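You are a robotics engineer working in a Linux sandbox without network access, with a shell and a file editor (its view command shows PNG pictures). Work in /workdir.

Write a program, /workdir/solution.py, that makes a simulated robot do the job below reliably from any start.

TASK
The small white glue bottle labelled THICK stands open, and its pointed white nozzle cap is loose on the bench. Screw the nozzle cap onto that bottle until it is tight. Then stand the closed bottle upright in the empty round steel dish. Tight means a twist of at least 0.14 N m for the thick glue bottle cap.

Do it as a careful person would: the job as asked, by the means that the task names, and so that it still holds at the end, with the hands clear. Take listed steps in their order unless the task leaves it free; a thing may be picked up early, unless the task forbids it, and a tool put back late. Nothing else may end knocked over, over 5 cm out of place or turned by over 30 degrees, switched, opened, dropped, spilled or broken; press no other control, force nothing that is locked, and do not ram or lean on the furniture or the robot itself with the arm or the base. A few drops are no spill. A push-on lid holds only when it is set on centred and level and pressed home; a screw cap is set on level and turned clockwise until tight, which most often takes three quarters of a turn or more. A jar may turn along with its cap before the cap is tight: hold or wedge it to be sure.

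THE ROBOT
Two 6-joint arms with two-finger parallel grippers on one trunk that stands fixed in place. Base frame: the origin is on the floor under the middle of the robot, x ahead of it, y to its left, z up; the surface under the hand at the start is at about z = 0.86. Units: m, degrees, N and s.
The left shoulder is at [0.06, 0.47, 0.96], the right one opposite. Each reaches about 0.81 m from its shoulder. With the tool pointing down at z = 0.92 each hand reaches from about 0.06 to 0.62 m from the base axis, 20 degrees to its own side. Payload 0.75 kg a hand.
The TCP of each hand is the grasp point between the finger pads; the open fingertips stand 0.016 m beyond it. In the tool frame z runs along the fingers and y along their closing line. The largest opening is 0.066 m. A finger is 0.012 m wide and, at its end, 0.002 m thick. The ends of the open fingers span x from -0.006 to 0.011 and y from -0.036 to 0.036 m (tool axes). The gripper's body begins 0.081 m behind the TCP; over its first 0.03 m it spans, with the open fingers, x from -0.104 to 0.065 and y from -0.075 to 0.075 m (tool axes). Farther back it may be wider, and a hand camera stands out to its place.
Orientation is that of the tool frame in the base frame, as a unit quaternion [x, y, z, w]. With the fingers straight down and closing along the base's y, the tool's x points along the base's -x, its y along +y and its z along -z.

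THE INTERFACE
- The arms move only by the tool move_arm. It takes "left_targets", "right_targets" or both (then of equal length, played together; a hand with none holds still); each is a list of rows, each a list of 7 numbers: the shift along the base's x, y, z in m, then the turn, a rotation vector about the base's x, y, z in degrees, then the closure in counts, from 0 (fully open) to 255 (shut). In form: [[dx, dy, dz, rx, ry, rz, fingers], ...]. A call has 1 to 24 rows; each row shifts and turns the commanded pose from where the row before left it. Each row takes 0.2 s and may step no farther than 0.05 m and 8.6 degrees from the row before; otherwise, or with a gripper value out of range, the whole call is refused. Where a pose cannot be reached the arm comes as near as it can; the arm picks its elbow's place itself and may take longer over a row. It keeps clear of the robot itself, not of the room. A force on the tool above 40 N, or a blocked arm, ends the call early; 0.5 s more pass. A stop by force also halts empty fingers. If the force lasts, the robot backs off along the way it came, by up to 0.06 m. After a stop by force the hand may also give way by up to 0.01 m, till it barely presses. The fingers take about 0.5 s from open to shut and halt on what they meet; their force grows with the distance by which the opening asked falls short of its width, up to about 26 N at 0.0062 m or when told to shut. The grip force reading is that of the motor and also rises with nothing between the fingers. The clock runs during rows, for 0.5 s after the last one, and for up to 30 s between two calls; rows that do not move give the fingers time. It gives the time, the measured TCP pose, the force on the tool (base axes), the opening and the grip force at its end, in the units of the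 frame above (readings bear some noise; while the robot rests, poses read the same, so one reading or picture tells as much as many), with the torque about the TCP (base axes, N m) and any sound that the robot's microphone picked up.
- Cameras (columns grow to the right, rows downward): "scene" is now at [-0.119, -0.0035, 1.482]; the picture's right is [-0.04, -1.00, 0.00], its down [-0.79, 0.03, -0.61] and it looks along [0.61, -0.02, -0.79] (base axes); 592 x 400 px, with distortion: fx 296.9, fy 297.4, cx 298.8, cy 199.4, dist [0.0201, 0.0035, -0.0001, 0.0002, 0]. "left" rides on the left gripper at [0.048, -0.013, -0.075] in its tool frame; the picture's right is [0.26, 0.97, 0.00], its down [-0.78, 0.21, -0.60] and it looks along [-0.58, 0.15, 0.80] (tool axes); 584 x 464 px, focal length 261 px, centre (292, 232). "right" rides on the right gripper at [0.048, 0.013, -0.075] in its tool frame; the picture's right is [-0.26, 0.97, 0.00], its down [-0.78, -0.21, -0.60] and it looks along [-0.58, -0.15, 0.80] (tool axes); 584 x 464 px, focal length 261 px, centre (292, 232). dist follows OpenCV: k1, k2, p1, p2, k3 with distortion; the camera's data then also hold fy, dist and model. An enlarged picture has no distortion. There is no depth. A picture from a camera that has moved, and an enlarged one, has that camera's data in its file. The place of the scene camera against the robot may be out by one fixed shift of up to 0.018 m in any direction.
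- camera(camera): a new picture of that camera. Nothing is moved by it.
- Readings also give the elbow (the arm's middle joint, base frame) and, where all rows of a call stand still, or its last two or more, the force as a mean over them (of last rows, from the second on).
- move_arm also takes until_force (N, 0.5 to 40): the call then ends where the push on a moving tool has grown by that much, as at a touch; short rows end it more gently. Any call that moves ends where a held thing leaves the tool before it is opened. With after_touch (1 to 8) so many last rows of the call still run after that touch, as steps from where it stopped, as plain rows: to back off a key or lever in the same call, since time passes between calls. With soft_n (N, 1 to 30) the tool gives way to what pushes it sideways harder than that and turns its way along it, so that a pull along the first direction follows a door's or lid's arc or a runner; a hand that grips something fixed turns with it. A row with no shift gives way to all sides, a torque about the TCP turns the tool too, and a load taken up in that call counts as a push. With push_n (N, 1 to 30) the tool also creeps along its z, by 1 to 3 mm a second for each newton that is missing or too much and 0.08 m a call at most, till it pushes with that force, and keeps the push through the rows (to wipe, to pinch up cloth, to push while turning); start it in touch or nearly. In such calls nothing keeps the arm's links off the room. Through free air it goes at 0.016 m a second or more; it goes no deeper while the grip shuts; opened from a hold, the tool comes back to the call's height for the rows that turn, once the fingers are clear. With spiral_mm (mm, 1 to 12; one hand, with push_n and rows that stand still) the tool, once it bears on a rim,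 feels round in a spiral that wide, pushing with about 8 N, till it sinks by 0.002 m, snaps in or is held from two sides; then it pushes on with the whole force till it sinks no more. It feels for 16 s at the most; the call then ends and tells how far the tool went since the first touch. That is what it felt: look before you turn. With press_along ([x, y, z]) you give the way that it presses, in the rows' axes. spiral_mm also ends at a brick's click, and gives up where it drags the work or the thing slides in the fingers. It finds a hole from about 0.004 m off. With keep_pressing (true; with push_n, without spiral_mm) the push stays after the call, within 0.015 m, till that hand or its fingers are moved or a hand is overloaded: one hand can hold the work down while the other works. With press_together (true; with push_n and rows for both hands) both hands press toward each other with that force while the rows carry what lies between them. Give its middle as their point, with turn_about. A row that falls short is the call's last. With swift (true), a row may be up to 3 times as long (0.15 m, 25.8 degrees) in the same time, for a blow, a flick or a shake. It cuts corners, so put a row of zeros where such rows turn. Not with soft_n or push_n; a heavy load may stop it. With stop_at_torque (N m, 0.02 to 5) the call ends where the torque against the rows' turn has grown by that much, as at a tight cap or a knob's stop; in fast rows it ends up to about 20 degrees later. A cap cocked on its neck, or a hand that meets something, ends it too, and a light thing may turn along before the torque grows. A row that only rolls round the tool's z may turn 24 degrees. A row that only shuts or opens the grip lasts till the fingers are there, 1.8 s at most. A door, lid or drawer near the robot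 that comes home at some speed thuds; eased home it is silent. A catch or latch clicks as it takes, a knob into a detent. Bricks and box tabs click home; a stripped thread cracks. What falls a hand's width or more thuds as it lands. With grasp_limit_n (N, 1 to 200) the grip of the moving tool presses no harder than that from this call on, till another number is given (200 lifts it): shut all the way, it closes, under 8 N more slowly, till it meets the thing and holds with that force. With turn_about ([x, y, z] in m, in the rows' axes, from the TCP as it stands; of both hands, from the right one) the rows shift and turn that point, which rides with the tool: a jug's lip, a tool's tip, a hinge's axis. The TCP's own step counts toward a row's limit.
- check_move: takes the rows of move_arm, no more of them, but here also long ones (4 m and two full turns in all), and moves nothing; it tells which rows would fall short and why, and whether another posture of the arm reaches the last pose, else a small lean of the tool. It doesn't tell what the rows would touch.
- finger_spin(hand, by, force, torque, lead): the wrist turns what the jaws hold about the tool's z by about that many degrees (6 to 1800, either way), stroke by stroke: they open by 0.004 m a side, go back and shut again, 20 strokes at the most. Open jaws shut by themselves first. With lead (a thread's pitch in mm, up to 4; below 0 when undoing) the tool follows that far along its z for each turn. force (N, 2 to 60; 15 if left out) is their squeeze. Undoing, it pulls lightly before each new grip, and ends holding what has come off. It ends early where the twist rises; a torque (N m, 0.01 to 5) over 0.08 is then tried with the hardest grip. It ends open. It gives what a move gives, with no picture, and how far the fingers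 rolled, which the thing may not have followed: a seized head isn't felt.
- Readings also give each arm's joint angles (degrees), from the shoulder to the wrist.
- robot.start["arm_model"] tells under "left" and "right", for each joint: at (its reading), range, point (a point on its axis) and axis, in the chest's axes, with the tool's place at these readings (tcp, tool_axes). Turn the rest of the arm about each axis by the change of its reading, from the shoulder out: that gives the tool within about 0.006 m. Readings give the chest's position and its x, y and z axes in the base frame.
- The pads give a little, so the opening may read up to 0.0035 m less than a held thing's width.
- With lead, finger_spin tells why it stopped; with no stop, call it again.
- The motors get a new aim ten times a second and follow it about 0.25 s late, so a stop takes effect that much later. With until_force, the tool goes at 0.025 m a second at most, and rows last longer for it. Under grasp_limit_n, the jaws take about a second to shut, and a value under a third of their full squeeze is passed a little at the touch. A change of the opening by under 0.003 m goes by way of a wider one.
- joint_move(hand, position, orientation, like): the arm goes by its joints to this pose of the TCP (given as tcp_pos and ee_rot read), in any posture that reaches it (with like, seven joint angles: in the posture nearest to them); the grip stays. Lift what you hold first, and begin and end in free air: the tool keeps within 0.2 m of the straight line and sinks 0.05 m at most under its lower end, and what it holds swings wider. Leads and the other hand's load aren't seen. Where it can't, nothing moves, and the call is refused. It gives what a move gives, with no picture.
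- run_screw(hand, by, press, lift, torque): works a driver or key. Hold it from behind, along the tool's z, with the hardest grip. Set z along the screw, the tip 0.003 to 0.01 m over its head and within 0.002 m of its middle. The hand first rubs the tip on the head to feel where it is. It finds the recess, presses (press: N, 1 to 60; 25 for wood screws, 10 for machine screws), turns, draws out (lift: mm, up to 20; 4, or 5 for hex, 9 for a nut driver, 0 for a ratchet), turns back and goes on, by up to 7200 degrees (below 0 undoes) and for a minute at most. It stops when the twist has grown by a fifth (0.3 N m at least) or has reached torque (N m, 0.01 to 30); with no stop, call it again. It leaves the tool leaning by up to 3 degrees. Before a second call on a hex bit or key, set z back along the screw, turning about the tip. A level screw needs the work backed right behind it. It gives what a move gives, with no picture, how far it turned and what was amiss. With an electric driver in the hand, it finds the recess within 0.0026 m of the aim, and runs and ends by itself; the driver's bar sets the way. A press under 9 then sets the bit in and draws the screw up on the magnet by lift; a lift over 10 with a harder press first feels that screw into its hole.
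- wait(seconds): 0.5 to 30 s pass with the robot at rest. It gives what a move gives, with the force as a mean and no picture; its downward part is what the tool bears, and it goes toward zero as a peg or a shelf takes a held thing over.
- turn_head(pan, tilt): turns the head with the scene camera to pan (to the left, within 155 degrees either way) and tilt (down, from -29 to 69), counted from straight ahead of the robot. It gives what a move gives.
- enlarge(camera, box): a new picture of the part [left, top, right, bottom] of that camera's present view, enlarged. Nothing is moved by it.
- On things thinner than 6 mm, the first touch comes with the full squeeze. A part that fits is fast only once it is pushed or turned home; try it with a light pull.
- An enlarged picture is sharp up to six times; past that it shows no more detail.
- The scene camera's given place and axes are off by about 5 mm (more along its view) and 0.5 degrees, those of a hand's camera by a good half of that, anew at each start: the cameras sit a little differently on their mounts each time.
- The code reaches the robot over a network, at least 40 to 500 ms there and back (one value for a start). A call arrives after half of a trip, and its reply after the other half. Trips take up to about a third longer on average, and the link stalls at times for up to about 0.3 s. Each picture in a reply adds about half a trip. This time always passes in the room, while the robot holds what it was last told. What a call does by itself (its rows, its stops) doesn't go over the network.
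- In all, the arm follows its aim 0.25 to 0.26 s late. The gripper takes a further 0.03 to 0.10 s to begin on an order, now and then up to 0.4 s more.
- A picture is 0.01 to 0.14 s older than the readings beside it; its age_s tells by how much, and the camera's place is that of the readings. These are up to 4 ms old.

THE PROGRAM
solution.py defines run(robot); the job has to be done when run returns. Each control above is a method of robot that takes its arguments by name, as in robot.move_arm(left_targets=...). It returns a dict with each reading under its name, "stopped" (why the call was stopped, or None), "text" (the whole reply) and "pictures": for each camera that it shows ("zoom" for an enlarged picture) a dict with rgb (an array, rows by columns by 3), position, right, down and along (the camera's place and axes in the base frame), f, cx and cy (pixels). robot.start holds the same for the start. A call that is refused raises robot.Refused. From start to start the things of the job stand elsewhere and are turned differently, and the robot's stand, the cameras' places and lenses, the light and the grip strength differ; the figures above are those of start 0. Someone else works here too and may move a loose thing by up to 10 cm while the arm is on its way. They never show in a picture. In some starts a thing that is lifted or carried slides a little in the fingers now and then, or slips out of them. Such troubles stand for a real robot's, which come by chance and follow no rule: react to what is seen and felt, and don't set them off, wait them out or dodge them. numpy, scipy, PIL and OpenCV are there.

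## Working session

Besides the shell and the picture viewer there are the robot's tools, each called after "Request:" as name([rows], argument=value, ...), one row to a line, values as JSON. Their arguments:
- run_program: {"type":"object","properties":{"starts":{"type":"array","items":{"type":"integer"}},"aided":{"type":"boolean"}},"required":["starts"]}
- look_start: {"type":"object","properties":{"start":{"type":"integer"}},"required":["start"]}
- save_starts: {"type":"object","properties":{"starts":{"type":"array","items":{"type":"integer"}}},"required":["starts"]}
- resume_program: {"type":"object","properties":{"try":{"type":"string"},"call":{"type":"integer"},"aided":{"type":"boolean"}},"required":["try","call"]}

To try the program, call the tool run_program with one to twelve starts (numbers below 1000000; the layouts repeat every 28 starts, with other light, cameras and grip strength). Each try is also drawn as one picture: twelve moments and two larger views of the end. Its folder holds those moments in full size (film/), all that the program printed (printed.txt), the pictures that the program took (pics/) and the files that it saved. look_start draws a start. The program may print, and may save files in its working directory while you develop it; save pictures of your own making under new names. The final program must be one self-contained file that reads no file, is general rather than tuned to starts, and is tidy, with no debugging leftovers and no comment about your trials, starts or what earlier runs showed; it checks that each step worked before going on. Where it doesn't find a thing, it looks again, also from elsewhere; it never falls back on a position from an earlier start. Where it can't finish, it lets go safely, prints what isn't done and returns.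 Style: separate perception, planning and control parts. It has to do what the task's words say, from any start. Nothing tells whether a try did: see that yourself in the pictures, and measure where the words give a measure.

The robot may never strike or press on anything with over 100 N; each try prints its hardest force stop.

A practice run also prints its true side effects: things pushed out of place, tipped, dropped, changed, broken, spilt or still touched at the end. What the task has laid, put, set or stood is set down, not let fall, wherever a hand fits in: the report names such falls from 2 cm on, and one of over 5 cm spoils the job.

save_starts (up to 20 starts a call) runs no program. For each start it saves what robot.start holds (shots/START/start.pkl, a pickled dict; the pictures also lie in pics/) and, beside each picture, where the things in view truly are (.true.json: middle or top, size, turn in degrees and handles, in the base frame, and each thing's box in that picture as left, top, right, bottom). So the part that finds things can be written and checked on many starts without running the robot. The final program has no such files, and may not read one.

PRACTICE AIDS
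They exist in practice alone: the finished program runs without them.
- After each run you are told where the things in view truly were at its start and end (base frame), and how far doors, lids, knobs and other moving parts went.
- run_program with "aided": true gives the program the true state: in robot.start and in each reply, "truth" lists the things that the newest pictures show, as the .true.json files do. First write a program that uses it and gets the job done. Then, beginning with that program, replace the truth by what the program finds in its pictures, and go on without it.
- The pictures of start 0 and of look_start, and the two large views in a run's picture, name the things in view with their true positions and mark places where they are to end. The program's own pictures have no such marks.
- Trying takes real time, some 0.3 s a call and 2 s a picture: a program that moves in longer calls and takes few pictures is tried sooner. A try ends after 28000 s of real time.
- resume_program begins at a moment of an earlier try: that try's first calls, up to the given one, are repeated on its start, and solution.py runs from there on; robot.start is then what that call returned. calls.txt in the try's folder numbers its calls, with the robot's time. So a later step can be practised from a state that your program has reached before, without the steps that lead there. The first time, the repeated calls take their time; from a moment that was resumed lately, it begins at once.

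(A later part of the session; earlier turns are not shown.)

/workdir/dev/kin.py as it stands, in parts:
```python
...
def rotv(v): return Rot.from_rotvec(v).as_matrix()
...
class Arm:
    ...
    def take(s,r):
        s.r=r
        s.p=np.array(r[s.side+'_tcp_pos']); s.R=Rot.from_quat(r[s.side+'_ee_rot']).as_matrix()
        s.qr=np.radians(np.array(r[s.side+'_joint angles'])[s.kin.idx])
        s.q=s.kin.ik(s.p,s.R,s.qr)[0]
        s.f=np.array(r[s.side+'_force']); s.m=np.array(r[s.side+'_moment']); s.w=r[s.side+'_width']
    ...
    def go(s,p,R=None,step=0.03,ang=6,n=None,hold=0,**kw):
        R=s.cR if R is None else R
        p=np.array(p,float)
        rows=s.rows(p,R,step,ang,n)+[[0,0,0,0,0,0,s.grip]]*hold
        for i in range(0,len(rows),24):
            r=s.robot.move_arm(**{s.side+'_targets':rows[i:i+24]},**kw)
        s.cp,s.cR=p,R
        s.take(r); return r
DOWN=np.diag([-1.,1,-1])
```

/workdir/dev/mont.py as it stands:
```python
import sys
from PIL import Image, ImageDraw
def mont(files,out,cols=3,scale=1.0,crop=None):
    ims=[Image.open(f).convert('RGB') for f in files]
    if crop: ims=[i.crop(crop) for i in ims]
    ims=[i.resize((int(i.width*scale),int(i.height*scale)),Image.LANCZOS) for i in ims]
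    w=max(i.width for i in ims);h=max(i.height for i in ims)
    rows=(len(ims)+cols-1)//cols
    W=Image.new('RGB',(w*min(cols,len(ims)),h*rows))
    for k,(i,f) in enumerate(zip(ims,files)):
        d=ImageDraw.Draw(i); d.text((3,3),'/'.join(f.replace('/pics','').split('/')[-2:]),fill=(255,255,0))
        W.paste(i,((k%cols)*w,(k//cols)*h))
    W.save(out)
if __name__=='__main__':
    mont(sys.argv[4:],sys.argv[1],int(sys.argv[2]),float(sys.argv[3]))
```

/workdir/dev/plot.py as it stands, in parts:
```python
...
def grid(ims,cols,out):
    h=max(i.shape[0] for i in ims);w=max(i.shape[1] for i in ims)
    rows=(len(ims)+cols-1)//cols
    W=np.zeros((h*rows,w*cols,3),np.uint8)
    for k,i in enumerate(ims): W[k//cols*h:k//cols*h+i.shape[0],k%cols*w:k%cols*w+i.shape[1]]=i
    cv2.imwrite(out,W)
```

View /tmp/p.png

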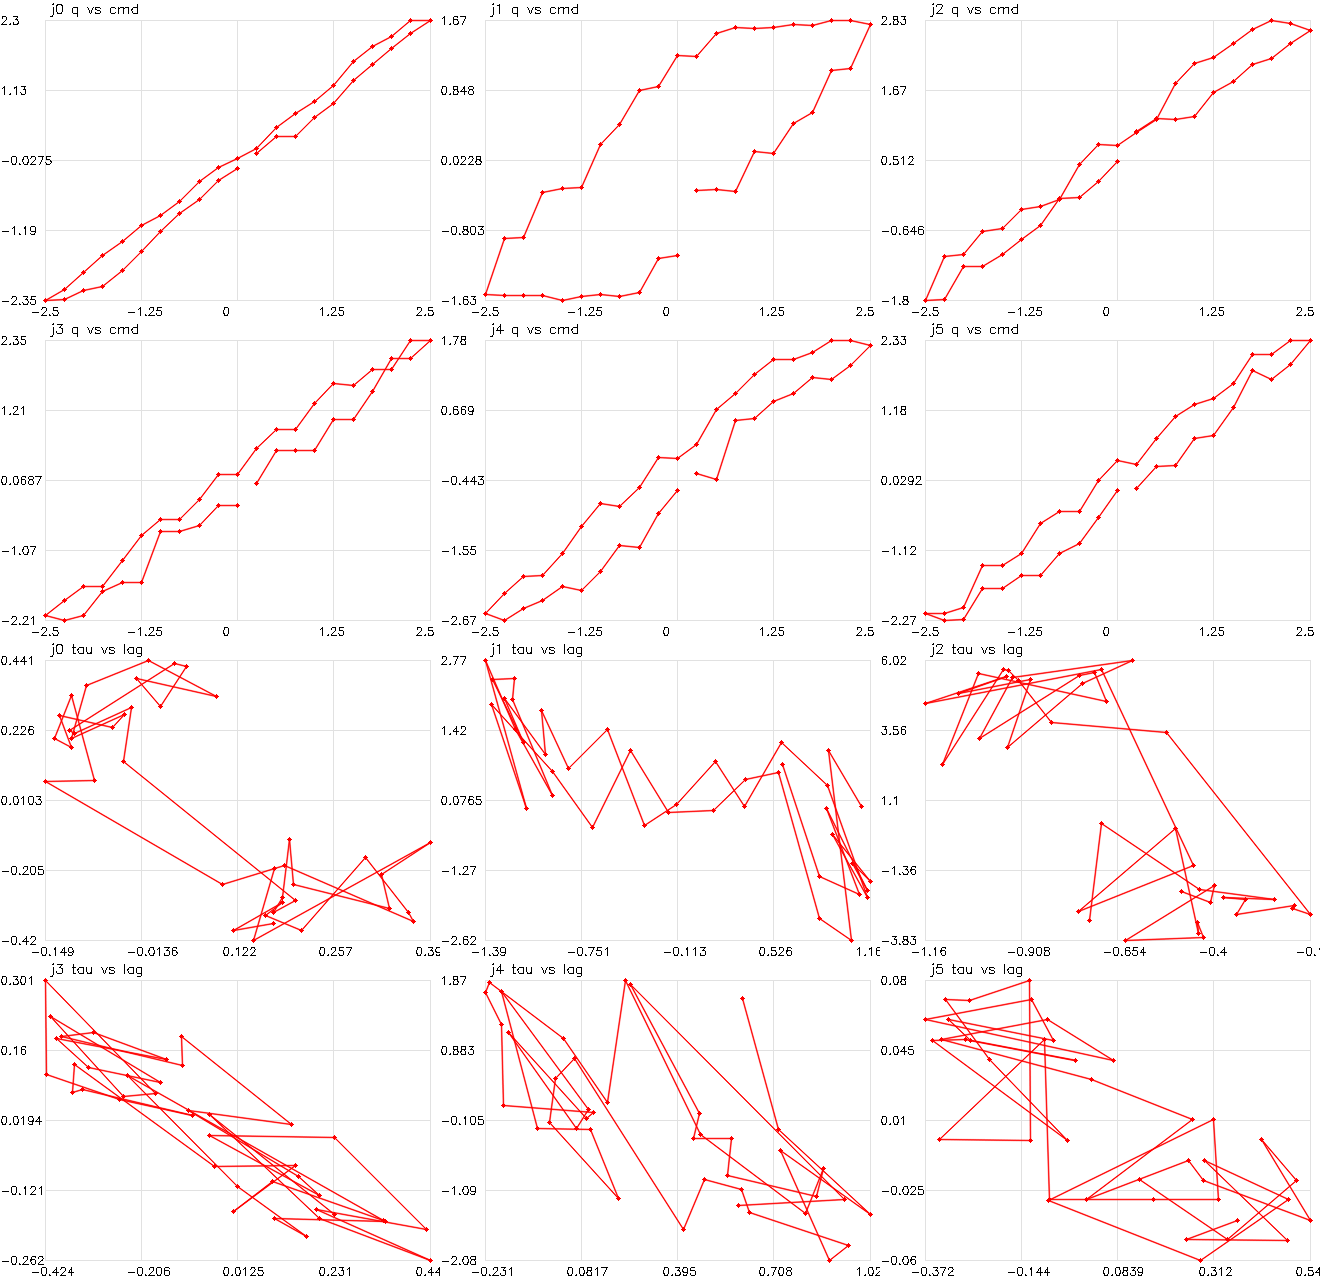

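View /tmp/m.png

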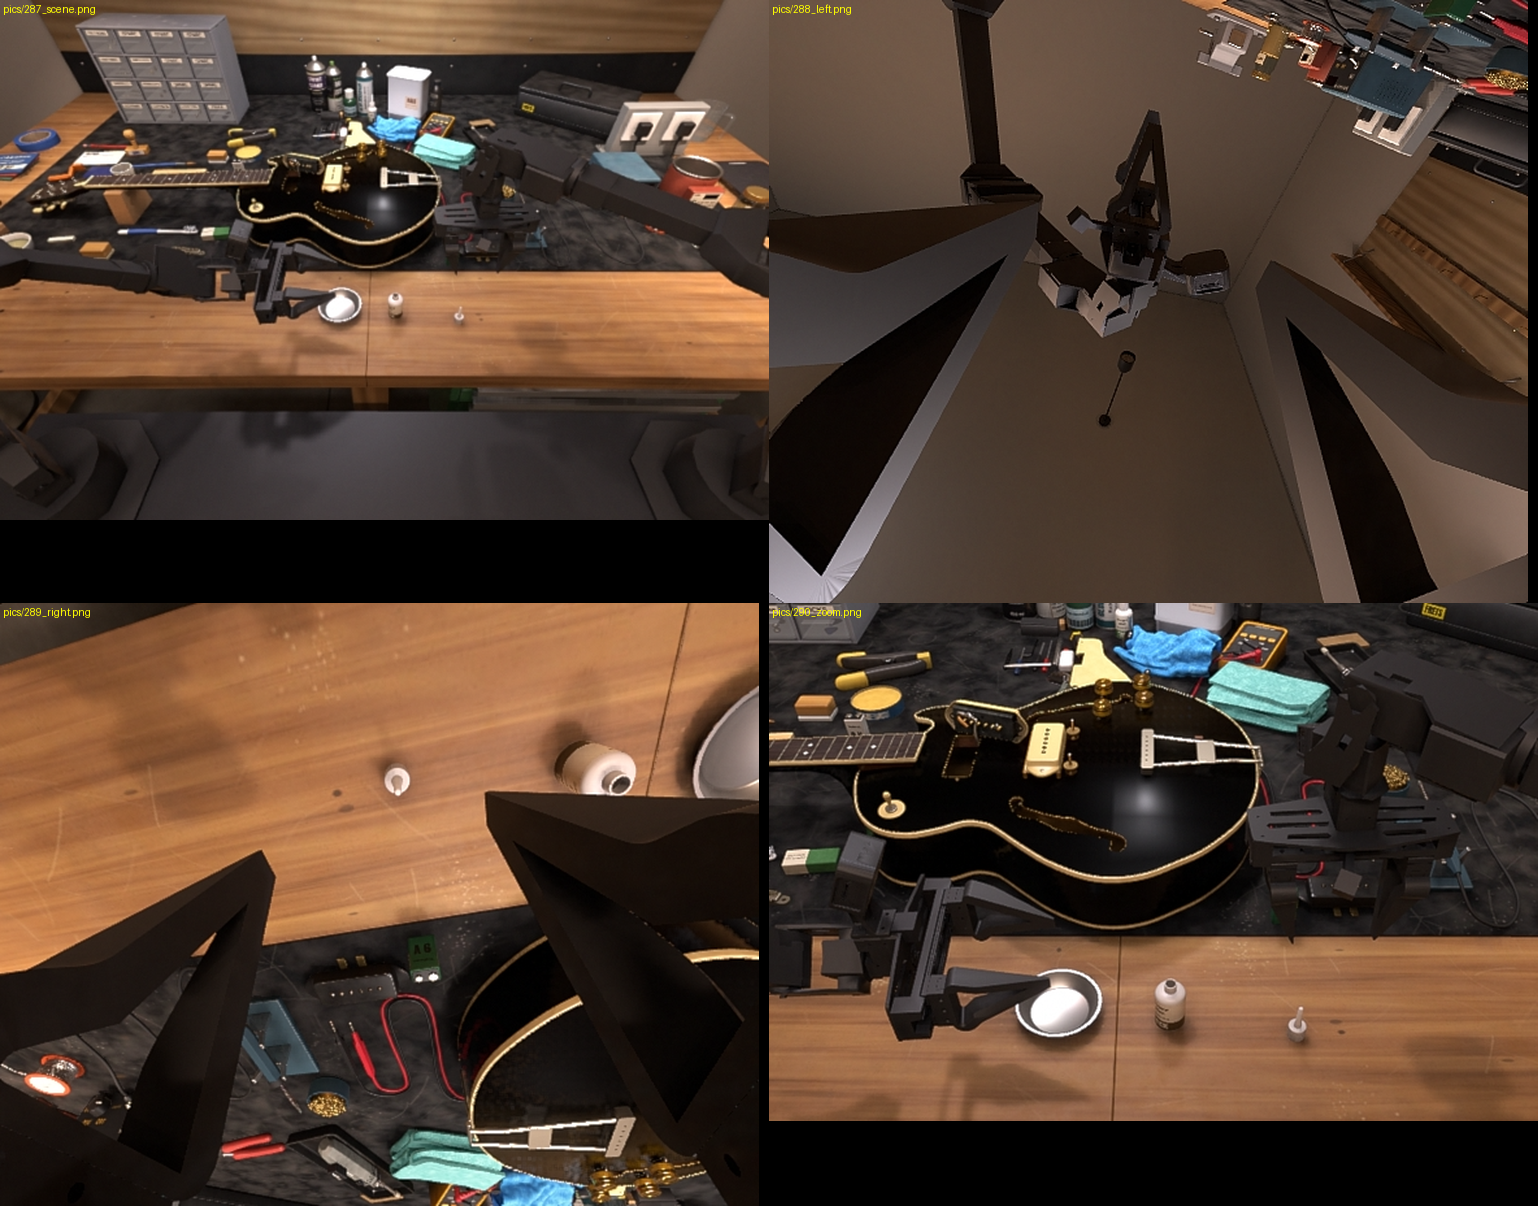

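```bash
cd /workdir; cat >> dev/kin.py <<'E'
def Rz(a): return rotv(np.radians([0,0,a]))
def tool_R(heading,pitch):
    """fingers point along heading (deg, about z), pitched down by pitch; camera side (x+) underneath / behind"""
    h,t=np.radians([heading,pitch])
    z=np.array([np.cos(h)*np.cos(t),np.sin(h)*np.cos(t),-np.sin(t)])
    y=np.array([-np.sin(h),np.cos(h),0])
    return np.column_stack([np.cross(y,z),y,z])
def proj(p,X):
    d=np.asarray(X)-p['position']; z=d@p['along']
    return np.stack([p['cx']+p['f']*(d@p['right'])/z, p['cy']+p.get('fy',p['f'])*(d@p['down'])/z],-1)
def truth(r,n):
    for t in r['truth']:
        if t['name']==n: return np.array(t['centre'])
BOT,CAP,DISH='thick glue bottle','thick glue bottle cap','steel screw dish'
E
cat > solution.py <<'E'
import sys,os,pickle
sys.path.insert(0,'/workdir/dev')
from kin import *
np.set_printoptions(precision=4,suppress=True,linewidth=200)
def run(robot):
    R=Arm(robot,'right'); L=Arm(robot,'left')
    log=[]
    def shot(A,X,half):
        r=robot.camera(camera=A.side); p=r['pictures'][A.side]; A.take(r)
        log.append(r)
        u,v=proj(p,X)
        u=np.clip(u,half*1.26,584-half*1.26);v=np.clip(v,half,464-half)
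        r=robot.enlarge(camera=A.side,box=[int(u-half*1.26),int(v-half),int(u+half*1.26),int(v+half)])
        log.append(r)
    b=truth(robot.start,BOT);c=truth(robot.start,CAP)
    L.go(L.cp+[0,0.05,0.03])
    for A,X,hd,name in((L,b,-75,BOT),(R,c,50,CAP)):
        for pitch,back,h in((90,0,0.13),(90,0,0.09),(60,0.05,0.06),(40,0.05,0.05),(40,0.03,0.045)):
            Rt=tool_R(hd,pitch)
            p=X*[1,1,0]+[0,0,0.86+h]-back*np.array([np.cos(np.radians(hd)),np.sin(np.radians(hd)),0])
            A.go(p,Rt,hold=2)
            r=robot.camera(camera='scene'); X=truth(r,name)
            shot(A,X,100 if name==BOT else 80)
        A.go(A.cp+[0,0,0.12]); A.go(A.cp+[-0.05,0.1 if A is L else -0.1,0.05],DOWN)
    pickle.dump(log,open('log.pkl','wb'))
E
```

```text
(no output)
```

Request:
run_program(starts=[9], aided=true)

```text
start 9: the program crashed; ended at 5 s after 4 calls; force stops 0; side effects: none; picture: runs/005_start9/film.png
truly, at the start (base frame, m): thick glue bottle middle [0.295, -0.014, 0.889], turned -12.0 degrees; screw dish top [0.32, 0.217, 0.862], turned 105.0 degrees; steel screw dish middle [0.32, 0.217, 0.869], turned 105.0 degrees; thick glue bottle cap middle [0.4, -0.13, 0.881], turned -90.0 degrees; green battery middle [0.56, -0.135, 0.887], turned -90.0 degrees; pickup selector switch middle [0.65, 0.316, 0.967], turned to -0.0 degrees (shut -22.0, open 22.0); bass thumbwheel middle [0.711, 0.112, 0.971], turned to 0.0 degrees (shut 0.0, open 360.0); black spare pickup middle [0.59, -0.21, 0.873], turned -90.0 degrees
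truly, at the end (base frame, m): thick glue bottle middle [0.295, -0.014, 0.889], turned -12.0 degrees; screw dish top [0.32, 0.217, 0.862], turned 105.0 degrees; thick glue bottle cap middle [0.4, -0.13, 0.881], turned -90.0 degrees; steel screw dish middle [0.32, 0.217, 0.869], turned 105.0 degrees; black spare pickup middle [0.59, -0.21, 0.873], turned -90.0 degrees
truly, parts that move: pickup selector switch turns from -22 (shut) to 22 (open) degrees: -0 at the start, -0 to -0 on the way, -0 at the end; bass thumbwheel turns from 0 (shut) to 360 (open) degrees: 0 at the start, 0 to 0 on the way, 0 at the end
Traceback (most recent call last):
  File "solution.py", line 23, in run
    shot(A,X,100 if name==BOT else 80)
    ~~~~^^^^^^^^^^^^^^^^^^^^^^^^^^^^^^
  File "solution.py", line 9, in shot
    r=robot.camera(camera=A.side); p=r['pictures'][A.side]; A.take(r)
                                                            ~~~~~~^^^
  File "/workdir/dev/kin.py", line 41, in take
    s.p=np.array(r[s.side+'_tcp_pos']); s.R=Rot.from_quat(r[s.side+'_ee_rot']).as_matrix()
                 ~^^^^^^^^^^^^^^^^^^^
KeyError: 'left_tcp_pos'
```

```bash
cd /workdir; sed -i 's/; A.take(r)$/; r["arm"]=A.r/' solution.py; grep -n 'r\["arm"\]' solution.py
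```

```text
9:        r=robot.camera(camera=A.side); p=r['pictures'][A.side]; r["arm"]=A.r
```

Request:
run_program(starts=[9], aided=true)

```text
start 9: the program ran to its end; ended at 46 s after 45 calls; force stops 0; side effects: none; picture: runs/006_start9/film.png
truly, at the start (base frame, m): thick glue bottle middle [0.295, -0.014, 0.889], turned -12.0 degrees; screw dish top [0.32, 0.217, 0.862], turned 105.0 degrees; steel screw dish middle [0.32, 0.217, 0.869], turned 105.0 degrees; thick glue bottle cap middle [0.4, -0.13, 0.881], turned -90.0 degrees; green battery middle [0.56, -0.135, 0.887], turned -90.0 degrees; pickup selector switch middle [0.65, 0.316, 0.967], turned to -0.0 degrees (shut -22.0, open 22.0); bass thumbwheel middle [0.711, 0.112, 0.971], turned to 0.0 degrees (shut 0.0, open 360.0); black spare pickup middle [0.59, -0.21, 0.873], turned -90.0 degrees
truly, at the end (base frame, m): thick glue bottle middle [0.295, -0.014, 0.889], turned -12.0 degrees; screw dish top [0.32, 0.217, 0.862], turned 105.0 degrees; steel screw dish middle [0.32, 0.217, 0.869], turned 105.0 degrees; thick glue bottle cap middle [0.4, -0.13, 0.881], turned -90.0 degrees; green battery middle [0.56, -0.135, 0.887], turned -90.0 degrees; black spare pickup middle [0.59, -0.21, 0.873], turned -90.0 degrees; soldering iron middle [0.691, -0.335, 0.904], turned 0.0 degrees; soldering iron stand middle [0.68, -0.335, 0.889], turned -90.0 degrees
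truly, parts that move: pickup selector switch turns from -22 (shut) to 22 (open) degrees: -0 at the start, -0 to -0 on the way, -0 at the end; bass thumbwheel turns from 0 (shut) to 360 (open) degrees: 0 at the start, 0 to 0 on the way, 0 at the end; tailpiece turns from 0 (shut) to 110 (open) degrees: -0 at the start, -0 to -0 on the way, -0 at the end; top tool chest drawer slides from 0 (shut) to 375 (open) mm: 0 at the start, 0 to 0 on the way, 0 at the end
```

```bash
cd /workdir/runs/006_start9; python3 /workdir/dev/mont.py /tmp/m.png 4 0.8 pics/*zoom.png; cat pics/$(ls pics | grep zoom.json | head -1); ls pics | tr '\n' ' '
```

```text
{"position": [0.2696, 0.038, 1.0687], "right": [0.8368, 0.5472, -0.0154], "down": [0.4497, -0.6711, 0.5894], "along": [0.3121, -0.5001, -0.8077], "f": 604.5, "cx": 308.2, "cy": 433.6, "age_s": 0.038}000_left.json 000_left.png 000_right.json 000_right.png 000_scene.json 000_scene.png 003_scene.json 003_scene.png 004_left.json 004_left.png 005_zoom.json 005_zoom.png 007_scene.json 007_scene.png 008_left.json 008_left.png 009_zoom.json 009_zoom.png 011_scene.json 011_scene.png 012_left.json 012_left.png 013_zoom.json 013_zoom.png 015_scene.json 015_scene.png 016_left.json 016_left.png 017_zoom.json 017_zoom.png 019_scene.json 019_scene.png 020_left.json 020_left.png 021_zoom.json 021_zoom.png 026_scene.json 026_scene.png 027_right.json 027_right.png 028_zoom.json 028_zoom.png 030_scene.json 030_scene.png 031_right.json 031_right.png 032_zoom.json 032_zoom.png 034_scene.json 034_scene.png 035_right.json 035_right.png 036_zoom.json 036_zoom.png 038_scene.json 038_scene.png 039_right.json 039_right.png 040_zoom.json 040_zoom.png 042_scene.json 042_scene.png 043_right.json 043_right.png 044_zoom.json 044_zoom.png 
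```

View /tmp/m.png

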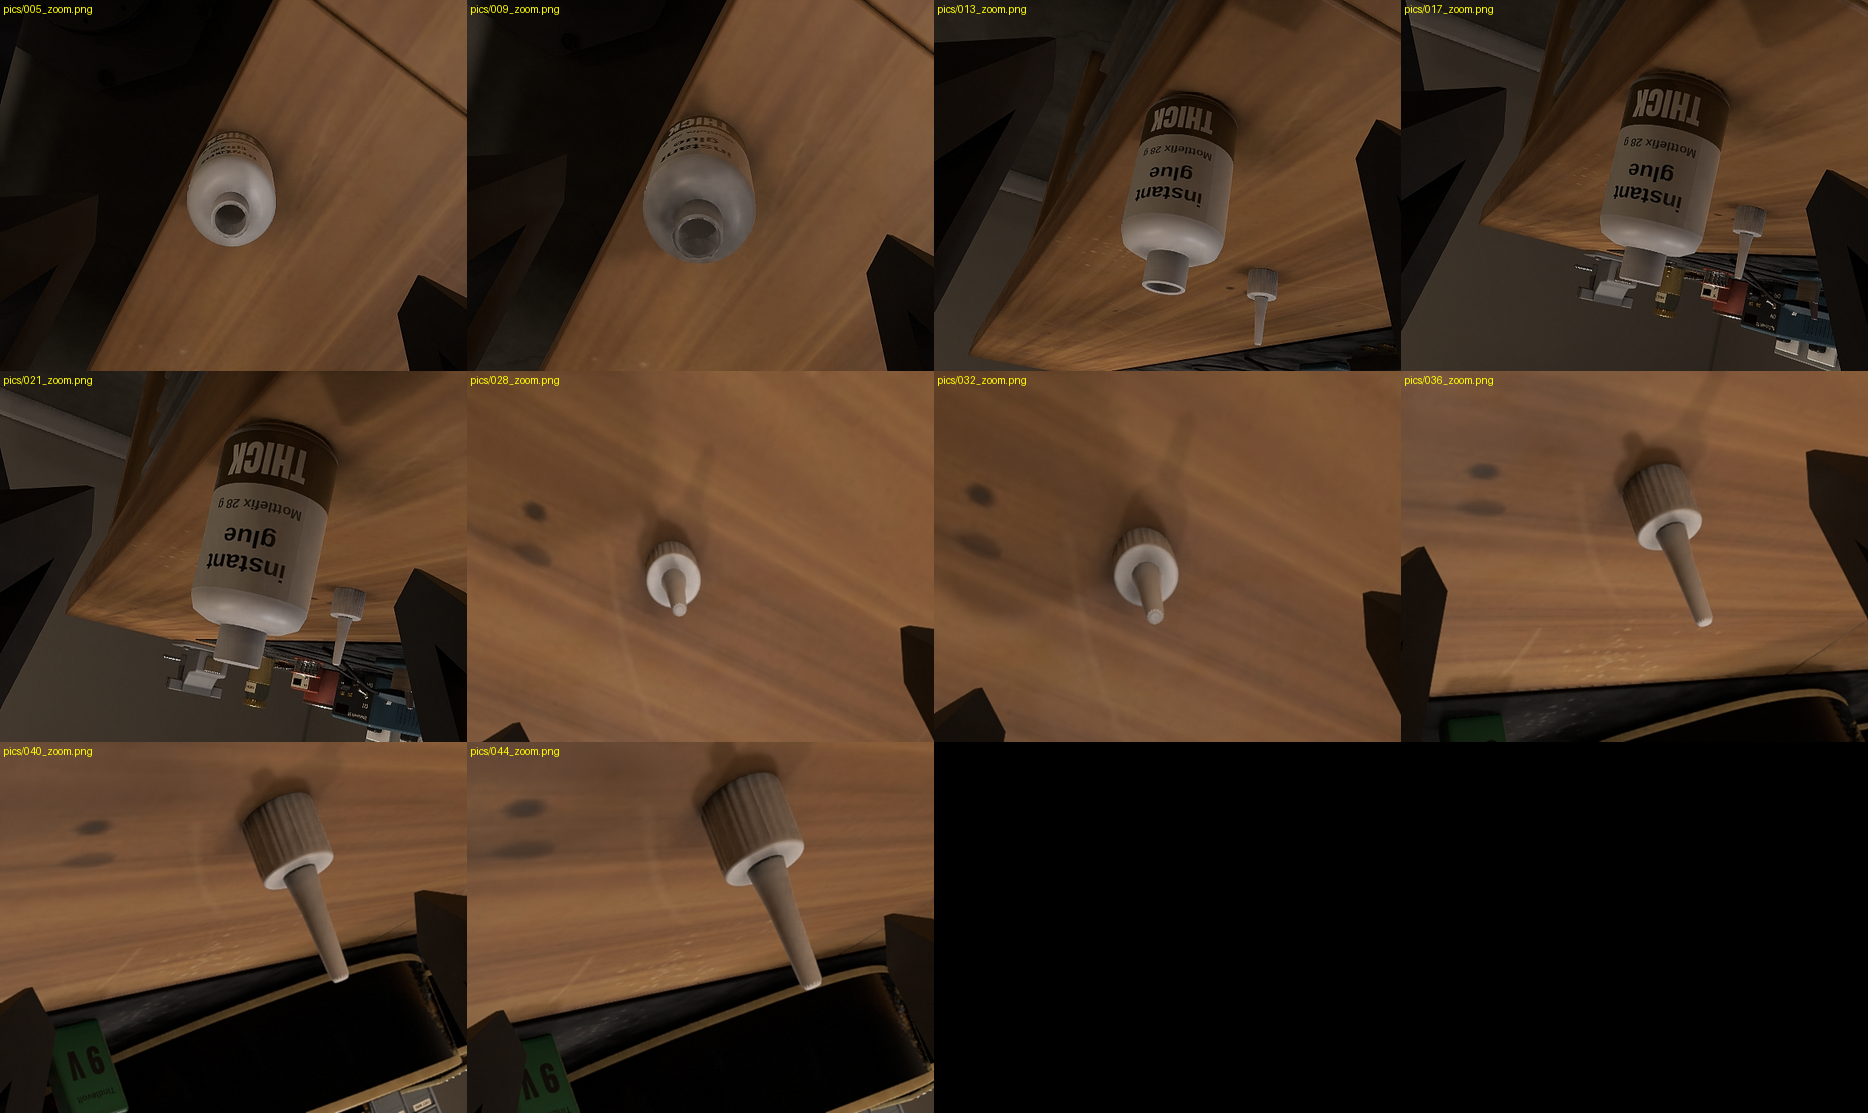

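```bash
cd /workdir/runs/006_start9; python3 - <<'E'
import cv2,numpy as np
a=cv2.imread('pics/021_zoom.png')[30:400,210:470];b=cv2.imread('pics/044_zoom.png')[10:340,260:470];c=cv2.imread('pics/013_zoom.png')[90:390,210:410]
def f(x): 
    x=(255*(x/255.)**0.6).astype(np.uint8); return cv2.resize(x,None,fx=900/x.shape[0],fy=900/x.shape[0],interpolation=cv2.INTER_CUBIC)
cv2.imwrite('/tmp/m.png',np.hstack([f(a),f(b),f(c)]))
E
```

```text
(no output)
```

View /tmp/m.png

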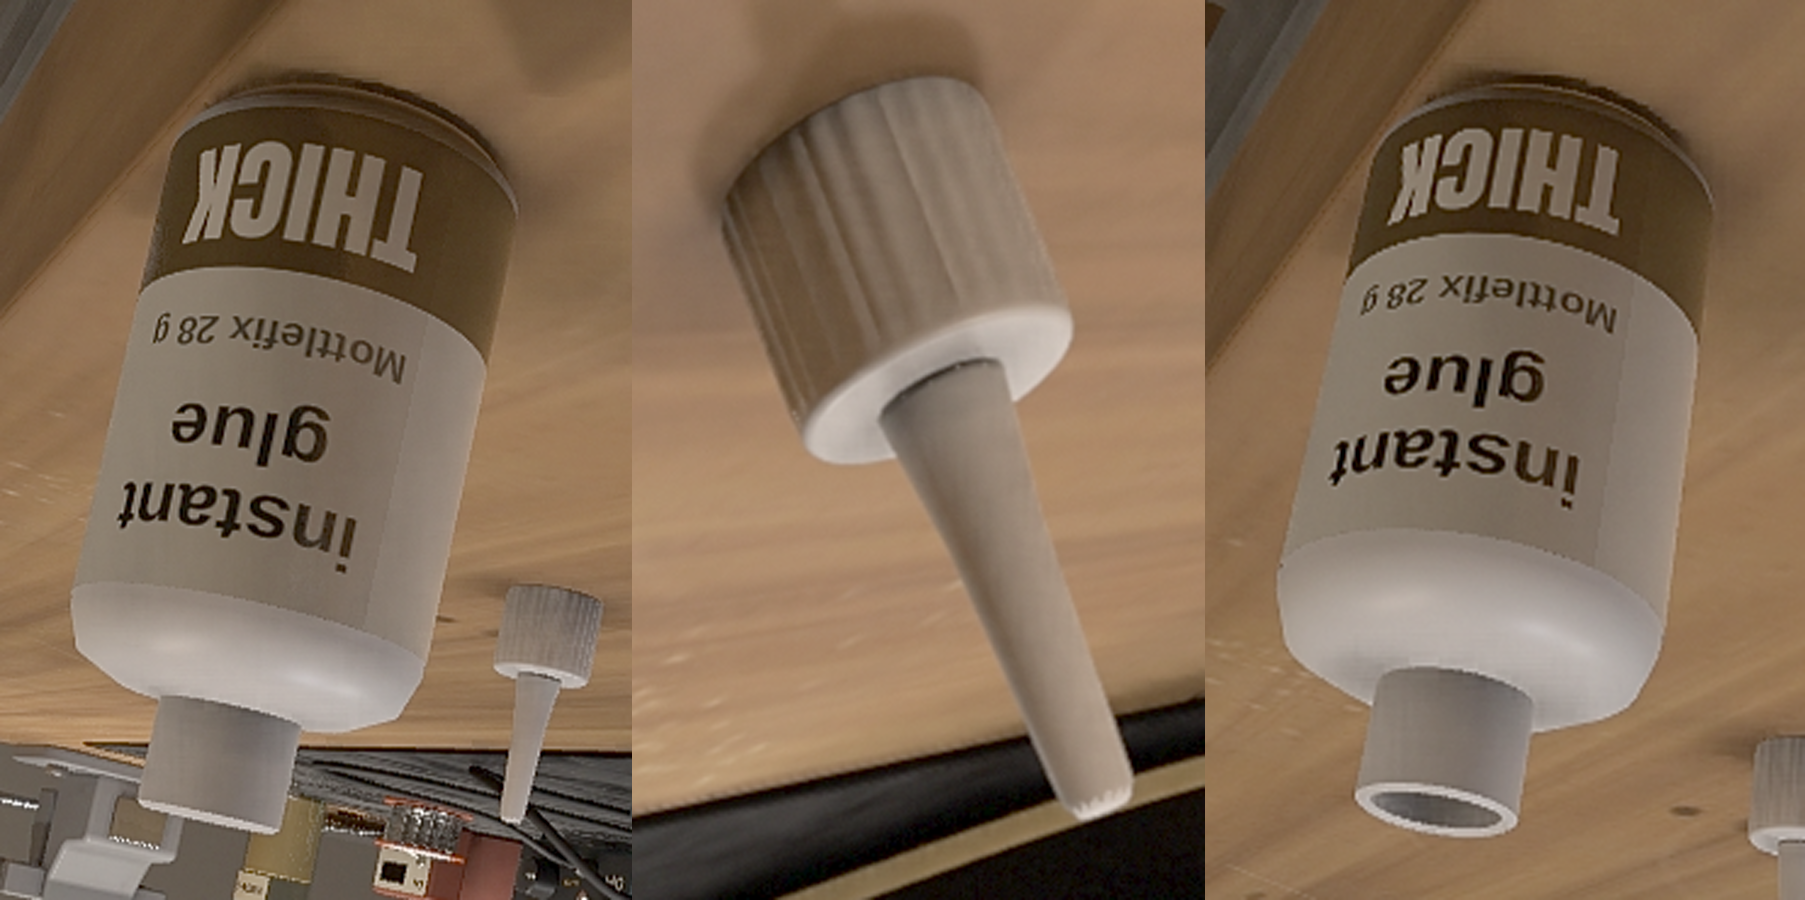

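```bash
cd /workdir; cat > dev/vis.py <<'E'
import numpy as np, cv2
from scipy.spatial.transform import Rotation as Rot
def unit(v): return v/np.linalg.norm(v)
def rotv(v): return Rot.from_rotvec(v).as_matrix()
def frame_about(axis,toward):
    x=toward-axis*(toward@axis)
    if np.linalg.norm(x)<1e-9: x=np.cross(axis,[0.3,0.5,0.8])
    x=unit(x); return np.column_stack([x,np.cross(axis,x),axis])

class View:
    def __init__(s,pic):
        s.rgb=pic['rgb']; s.eye=np.array(pic['position'],float)
        s.R=Rot.from_matrix(np.column_stack([pic['right'],pic['down'],pic['along']])).as_matrix()
        s.f=np.array([pic['f'],pic.get('fy',pic['f'])]); s.c=np.array([pic['cx'],pic['cy']])-0.5
        s.h,s.w=s.rgb.shape[:2]
        s.img=s.rgb.astype(np.float32)
    def project(s,X):
        d=(np.asarray(X)-s.eye)@s.R
        return s.c+s.f*d[...,:2]/np.maximum(d[...,2:],1e-3)
    def ray(s,uv):
        d=np.r_[(np.asarray(uv)-s.c)/s.f,1.]; return unit(s.R@d)
    def sample(s,uv,img=None):
        m=uv.astype(np.float32)
        return cv2.remap(s.img if img is None else img,m[...,0],m[...,1],cv2.INTER_LINEAR,borderMode=cv2.BORDER_REPLICATE)

class Solid:
    """profile: (r, z, mark) from the foot up; mark>0: the ring shows as a line even inside the outline"""
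    def __init__(s,profile):
        p=np.array(profile,float); s.r,s.z,s.mark=p[:,0]/1000,p[:,1]/1000,p[:,2]
        top=int(np.argmax(s.z)); s.zo=s.z[:top+1]+np.arange(top+1)*1e-9; s.ro=s.r[:top+1]
        s.height=s.z.max(); s.radius=s.r.max(); s.top=top
    def hides(s,P,eye):
        d=eye-P; d/=np.linalg.norm(d,axis=1)[:,None]
        t=np.r_[np.linspace(0.0005,0.01,12),np.linspace(0.012,0.07,24)]
        Q=P[:,None]+t[None,:,None]*d[:,None]
        return (np.hypot(Q[...,0],Q[...,1])<np.interp(Q[...,2],s.zo,s.ro,0,0)-0.00012).any(1)
    def contour(s,foot,axis,eye,step=0.0008):
        F=frame_about(axis,eye-foot); e=(eye-foot)@F
        P=[];T=[];K=[]
        dr,dz=np.diff(s.r),np.diff(s.z)
        for i in range(len(dr)):
            if dz[i]>1e-5:
                c=(s.r[i]+dr[i]/dz[i]*(e[2]-s.z[i]))/max(e[0],1e-6)
                if abs(c)<1:
                    n=max(1,int(np.hypot(dr[i],dz[i])/step*np.hypot(e[0],1e-9)/np.linalg.norm(e-[0,0,s.z[i]])+.5)); t=(np.arange(n)+.5)/n
                    r=s.r[i]+t*dr[i]
                    for sg in(1,-1):
                        sn=sg*np.sqrt(1-c*c)
                        P.append(np.c_[r*c,r*sn,s.z[i]+t*dz[i]]);T.append(np.tile([dr[i]*c,dr[i]*sn,dz[i]],(n,1)));K.append(np.c_[np.full(n,i),t,np.zeros(n)])
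            if i>0:
                n=max(8,int(2*np.pi*s.r[i]/step)); a=(np.arange(n)+.5)*2*np.pi/n; c,sn=np.cos(a),np.sin(a)
                lo,up=[dz[k]*(e[0]*c-s.r[i])-dr[k]*(e[2]-s.z[i])>0 for k in(i-1,i)]
                convex=dr[i-1]*dz[i]-dz[i-1]*dr[i]>1e-12
                keep=((lo!=up)&convex)|(lo&up&(s.mark[i]>0))
                c,sn=c[keep],sn[keep];n=len(c)
                P.append(np.c_[s.r[i]*c,s.r[i]*sn,np.full(n,s.z[i])]);T.append(np.c_[-sn,c,0*c]);K.append(np.c_[np.full(n,i),np.zeros(n),np.ones(n)])
        P,T,K=map(np.vstack,(P,T,K))
        v=~s.hides(P,e)
        T=T/np.linalg.norm(T,axis=1)[:,None]
        return foot+P[v]@F.T,T[v]@F.T,K[v]

def image_normals(view,P,T):
    uv=view.project(P); t=view.project(P+1e-4*T)-uv
    t/=np.linalg.norm(t,axis=1)[:,None]+1e-12
    return uv,np.c_[t[:,1],-t[:,0]]

def edge_profiles(view,uv,n,reach,gap=1.0,along=1.5):
    """edge strength along each normal, at half-pixel steps"""
    o=np.arange(-reach-gap,reach+gap+.01,.5); t=np.c_[-n[:,1],n[:,0]]
    c=sum(view.sample(uv[:,None]+o[None,:,None]*n[:,None]+a*t[:,None]) for a in(-along,0,along))/3
    k=int(round(4*gap)); a,b=c[:,k:],c[:,:-k]
    d=a-b; m=cv2.blur((a+b)/2,(9,1))+12
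    d=d/m
    lum=d.mean(2); chroma=d[...,2]-d[...,0]
    return o[k//2:len(o)-k//2],np.sqrt(lum**2+(1.5*chroma)**2)

def find_edges(view,uv,n,reach,gap=1.0):
    o,g=edge_profiles(view,uv,n,reach,gap)
    peak=np.zeros_like(g,bool); peak[:,1:-1]=(g[:,1:-1]>=g[:,:-2])&(g[:,1:-1]>g[:,2:])
    sc=np.where(peak,np.sqrt(g)*np.exp(-0.5*(o/(0.8*reach))**2),0)
    k=np.clip(sc.argmax(1),1,len(o)-2); i=np.arange(len(k))
    a,b,c=g[i,k-1],g[i,k],g[i,k+1]
    off=o[k]+0.25*(a-c)/np.minimum(a-2*b+c,-1e-6)*(sc[i,k]>0)
    w=np.clip((b-0.03)/0.12,0,1)*(sc[i,k]>0)
    inside=(uv>2).all(1)&(uv[:,0]<view.w-3)&(uv[:,1]<view.h-3)
    return off,w*inside

def pose_rows(view,P,n,pivot):
    d=(P-view.eye)@view.R
    g=np.c_[n*view.f/d[:,2:],-(n*view.f*d[:,:2]).sum(1)/d[:,2]**2]@view.R.T
    return np.c_[g,np.cross(P-pivot,g)]

def refine(view,solid,foot,axis,reaches=(8,6,4,3,3,2,2),tilt_sd=0.1):
    axis0=axis.copy()
    for reach in reaches:
        P,T,K=solid.contour(foot,axis,view.eye)
        uv,n=image_normals(view,P,T); off,w=find_edges(view,uv,n,reach)
        mid=foot+axis*solid.height/2
        A=pose_rows(view,P,n,mid); x=np.zeros(6)
        prior=np.diag([1e2]*3+[1/tilt_sd**2]*3); x0=np.r_[0,0,0,np.cross(axis,axis0)]
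        for it in range(6):
            sd=max(0.5,reach*0.5*0.75**it)
            ww=w/(1+((off-A@x)/sd)**2)**2/ (4*sd*sd)
            H=A.T@(ww[:,None]*A)+prior
            x=np.linalg.solve(H,A.T@(ww*off)+prior@x0)
        axis=unit(rotv(x[3:])@axis); foot=mid+x[:3]-axis*solid.height/2
    res=off-A@x
    return foot,axis,dict(q=float(np.mean(w*(np.abs(res)<1))),res=res,w=w,K=K,uv=uv,n=n,off=off,P=P,H=H)

def gradients(view,sigma):
    im=cv2.GaussianBlur(view.img,(0,0),sigma); m=cv2.GaussianBlur(view.img,(0,0),sigma+2)+12
    out=[]
    for dx,dy in((1,0),(0,1)):
        d=cv2.Sobel(im,cv2.CV_32F,dx,dy,ksize=3)*(sigma*2.5/8)/m
        out+= [d.mean(2),1.5*(d[...,2]-d[...,0])]
    return np.dstack(out)
def edge_score(view,G,uv,n):
    g=view.sample(uv,G)
    a=(g[...,0]*n[:,0]+g[...,2]*n[:,1])**2+(g[...,1]*n[:,0]+g[...,3]*n[:,1])**2
    tot=(g**2).sum(-1)
    return ((2*a-tot)/(tot+0.12**2)).mean(-1)
def search(view,solid,foot,axis,span=0.02,depth=0.02,sigma=2.0):
    G=gradients(view,sigma); mid=foot+axis*solid.height/2
    dist=np.linalg.norm(mid-view.eye); F=frame_about(unit(mid-view.eye),view.R[:,0])
    px=dist/view.f[0]; best=[]
    g=np.arange(-span,span,px*sigma*1.5)
    D=np.stack(np.meshgrid(g,g),-1).reshape(-1,2)@F[:,:2].T
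    for dd in np.linspace(-depth,depth,2*int(depth/dist/0.04)+1):
        f=foot+dd*F[:,2]
        P,T,K=solid.contour(f,axis,view.eye,0.002); uv,n=image_normals(view,P,T)
        sh=view.project(mid+dd*F[:,2]+D)-view.project(mid+dd*F[:,2])
        sc=np.concatenate([edge_score(view,G,uv[None]+sh[i:i+20000,None],n) for i in range(0,len(sh),20000)])
        k=sc.argmax(); best.append((sc[k],f+D[k]))
    return max(best,key=lambda b:b[0])
def overlay(view,info,scale=2):
    im=cv2.resize((255*(view.rgb[...,::-1]/255.)**0.7).astype(np.uint8),None,fx=scale,fy=scale,interpolation=cv2.INTER_CUBIC)
    for inf in (info if isinstance(info,list) else [info]):
      for p,r,w in zip(inf['uv'],inf['res'],inf['w']):
        cv2.circle(im,tuple(((p+.5)*scale-.5).round().astype(int)),1,(0,255,0) if abs(r)<1 and w>.2 else (0,0,255),-1)
    return im
BOTTLE=Solid([(0,0,0),(13.5,0,0),(15.5,2,0),(15.5,14.5,1),(15.5,43.5,0),(13,47.5,0),(6.2,49,1),(6.2,58,1),(4.8,58,1),(0,58,0)])
CAPS=Solid([(0,0,0),(9,0,0),(9,16,1),(3.7,16,1),(2.6,26,0),(1.7,43,0),(0,43,0)])
E
cat > dev/t1.py <<'E'
import sys;sys.path.insert(0,'/workdir/dev')
from vis import *; from kin import truth,BOT,CAP; from plot import grid
import pickle,time
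np.set_printoptions(precision=1,suppress=True,linewidth=200)
L=pickle.load(open('/workdir/runs/006_start9/log.pkl','rb'))
ims=[];out=[]
for k,r in enumerate(L[1::2]):
    v=View(r['pictures']['zoom']); S,n=(BOTTLE,BOT) if k<5 else (CAPS,CAP)
    X=truth(r,n)*[1,1,0]+[0,0,.86]; t=time.time()
    sc,f=search(v,S,X,np.array([0,0,1.]),0.025,0.02,3)
    f,a,info=refine(v,S,f,np.array([0,0,1.]),(12,10,8,6,4,3,3,2,2))
    print(k,round(sc,2),(f-X)*1000,np.degrees(a[:2]),round(info['q'],2),round(time.time()-t,2))
    im=overlay(v,info); c=(info['uv'].mean(0)*2).astype(int); x0,y0=max(0,c[0]-190),max(0,c[1]-320)
    ims.append(im[y0:y0+640,x0:x0+380]); out.append((k,f,a))
grid(ims,5,'/tmp/m.png'); pickle.dump(out,open('/tmp/poses.pkl','wb'))
E
python3 dev/t1.py
```

```text
0 0.77 [ 0.5 -2.7  0.6] [-0.   1.3] 0.81 0.58
1 0.74 [ 0.  -1.4  3. ] [0.2 1.6] 0.82 0.42
2 0.69 [3.3 0.5 2.5] [ 2.8 -1.6] 0.63 0.35
3 0.62 [ 4.6  5.8 -0.8] [1.  2.9] 0.77 0.41
4 0.7 [ 3.2  6.1 -0.6] [ 2.9 -1.8] 0.63 0.38
5 0.78 [15.8 -1.6 -9.3] [-3.4  2.2] 0.72 0.14
6 0.71 [12.8  0.1 -8.8] [-3.5  2.3] 0.73 0.23
7 0.54 [ 0.7 13.  -6.6] [-5.5  2.7] 0.61 0.25
8 0.44 [-8.  16.1 -7. ] [-5.2  3.6] 0.57 0.36
9 0.41 [-6.7 14.3 -7. ] [-5.9  2.9] 0.52 0.44
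```

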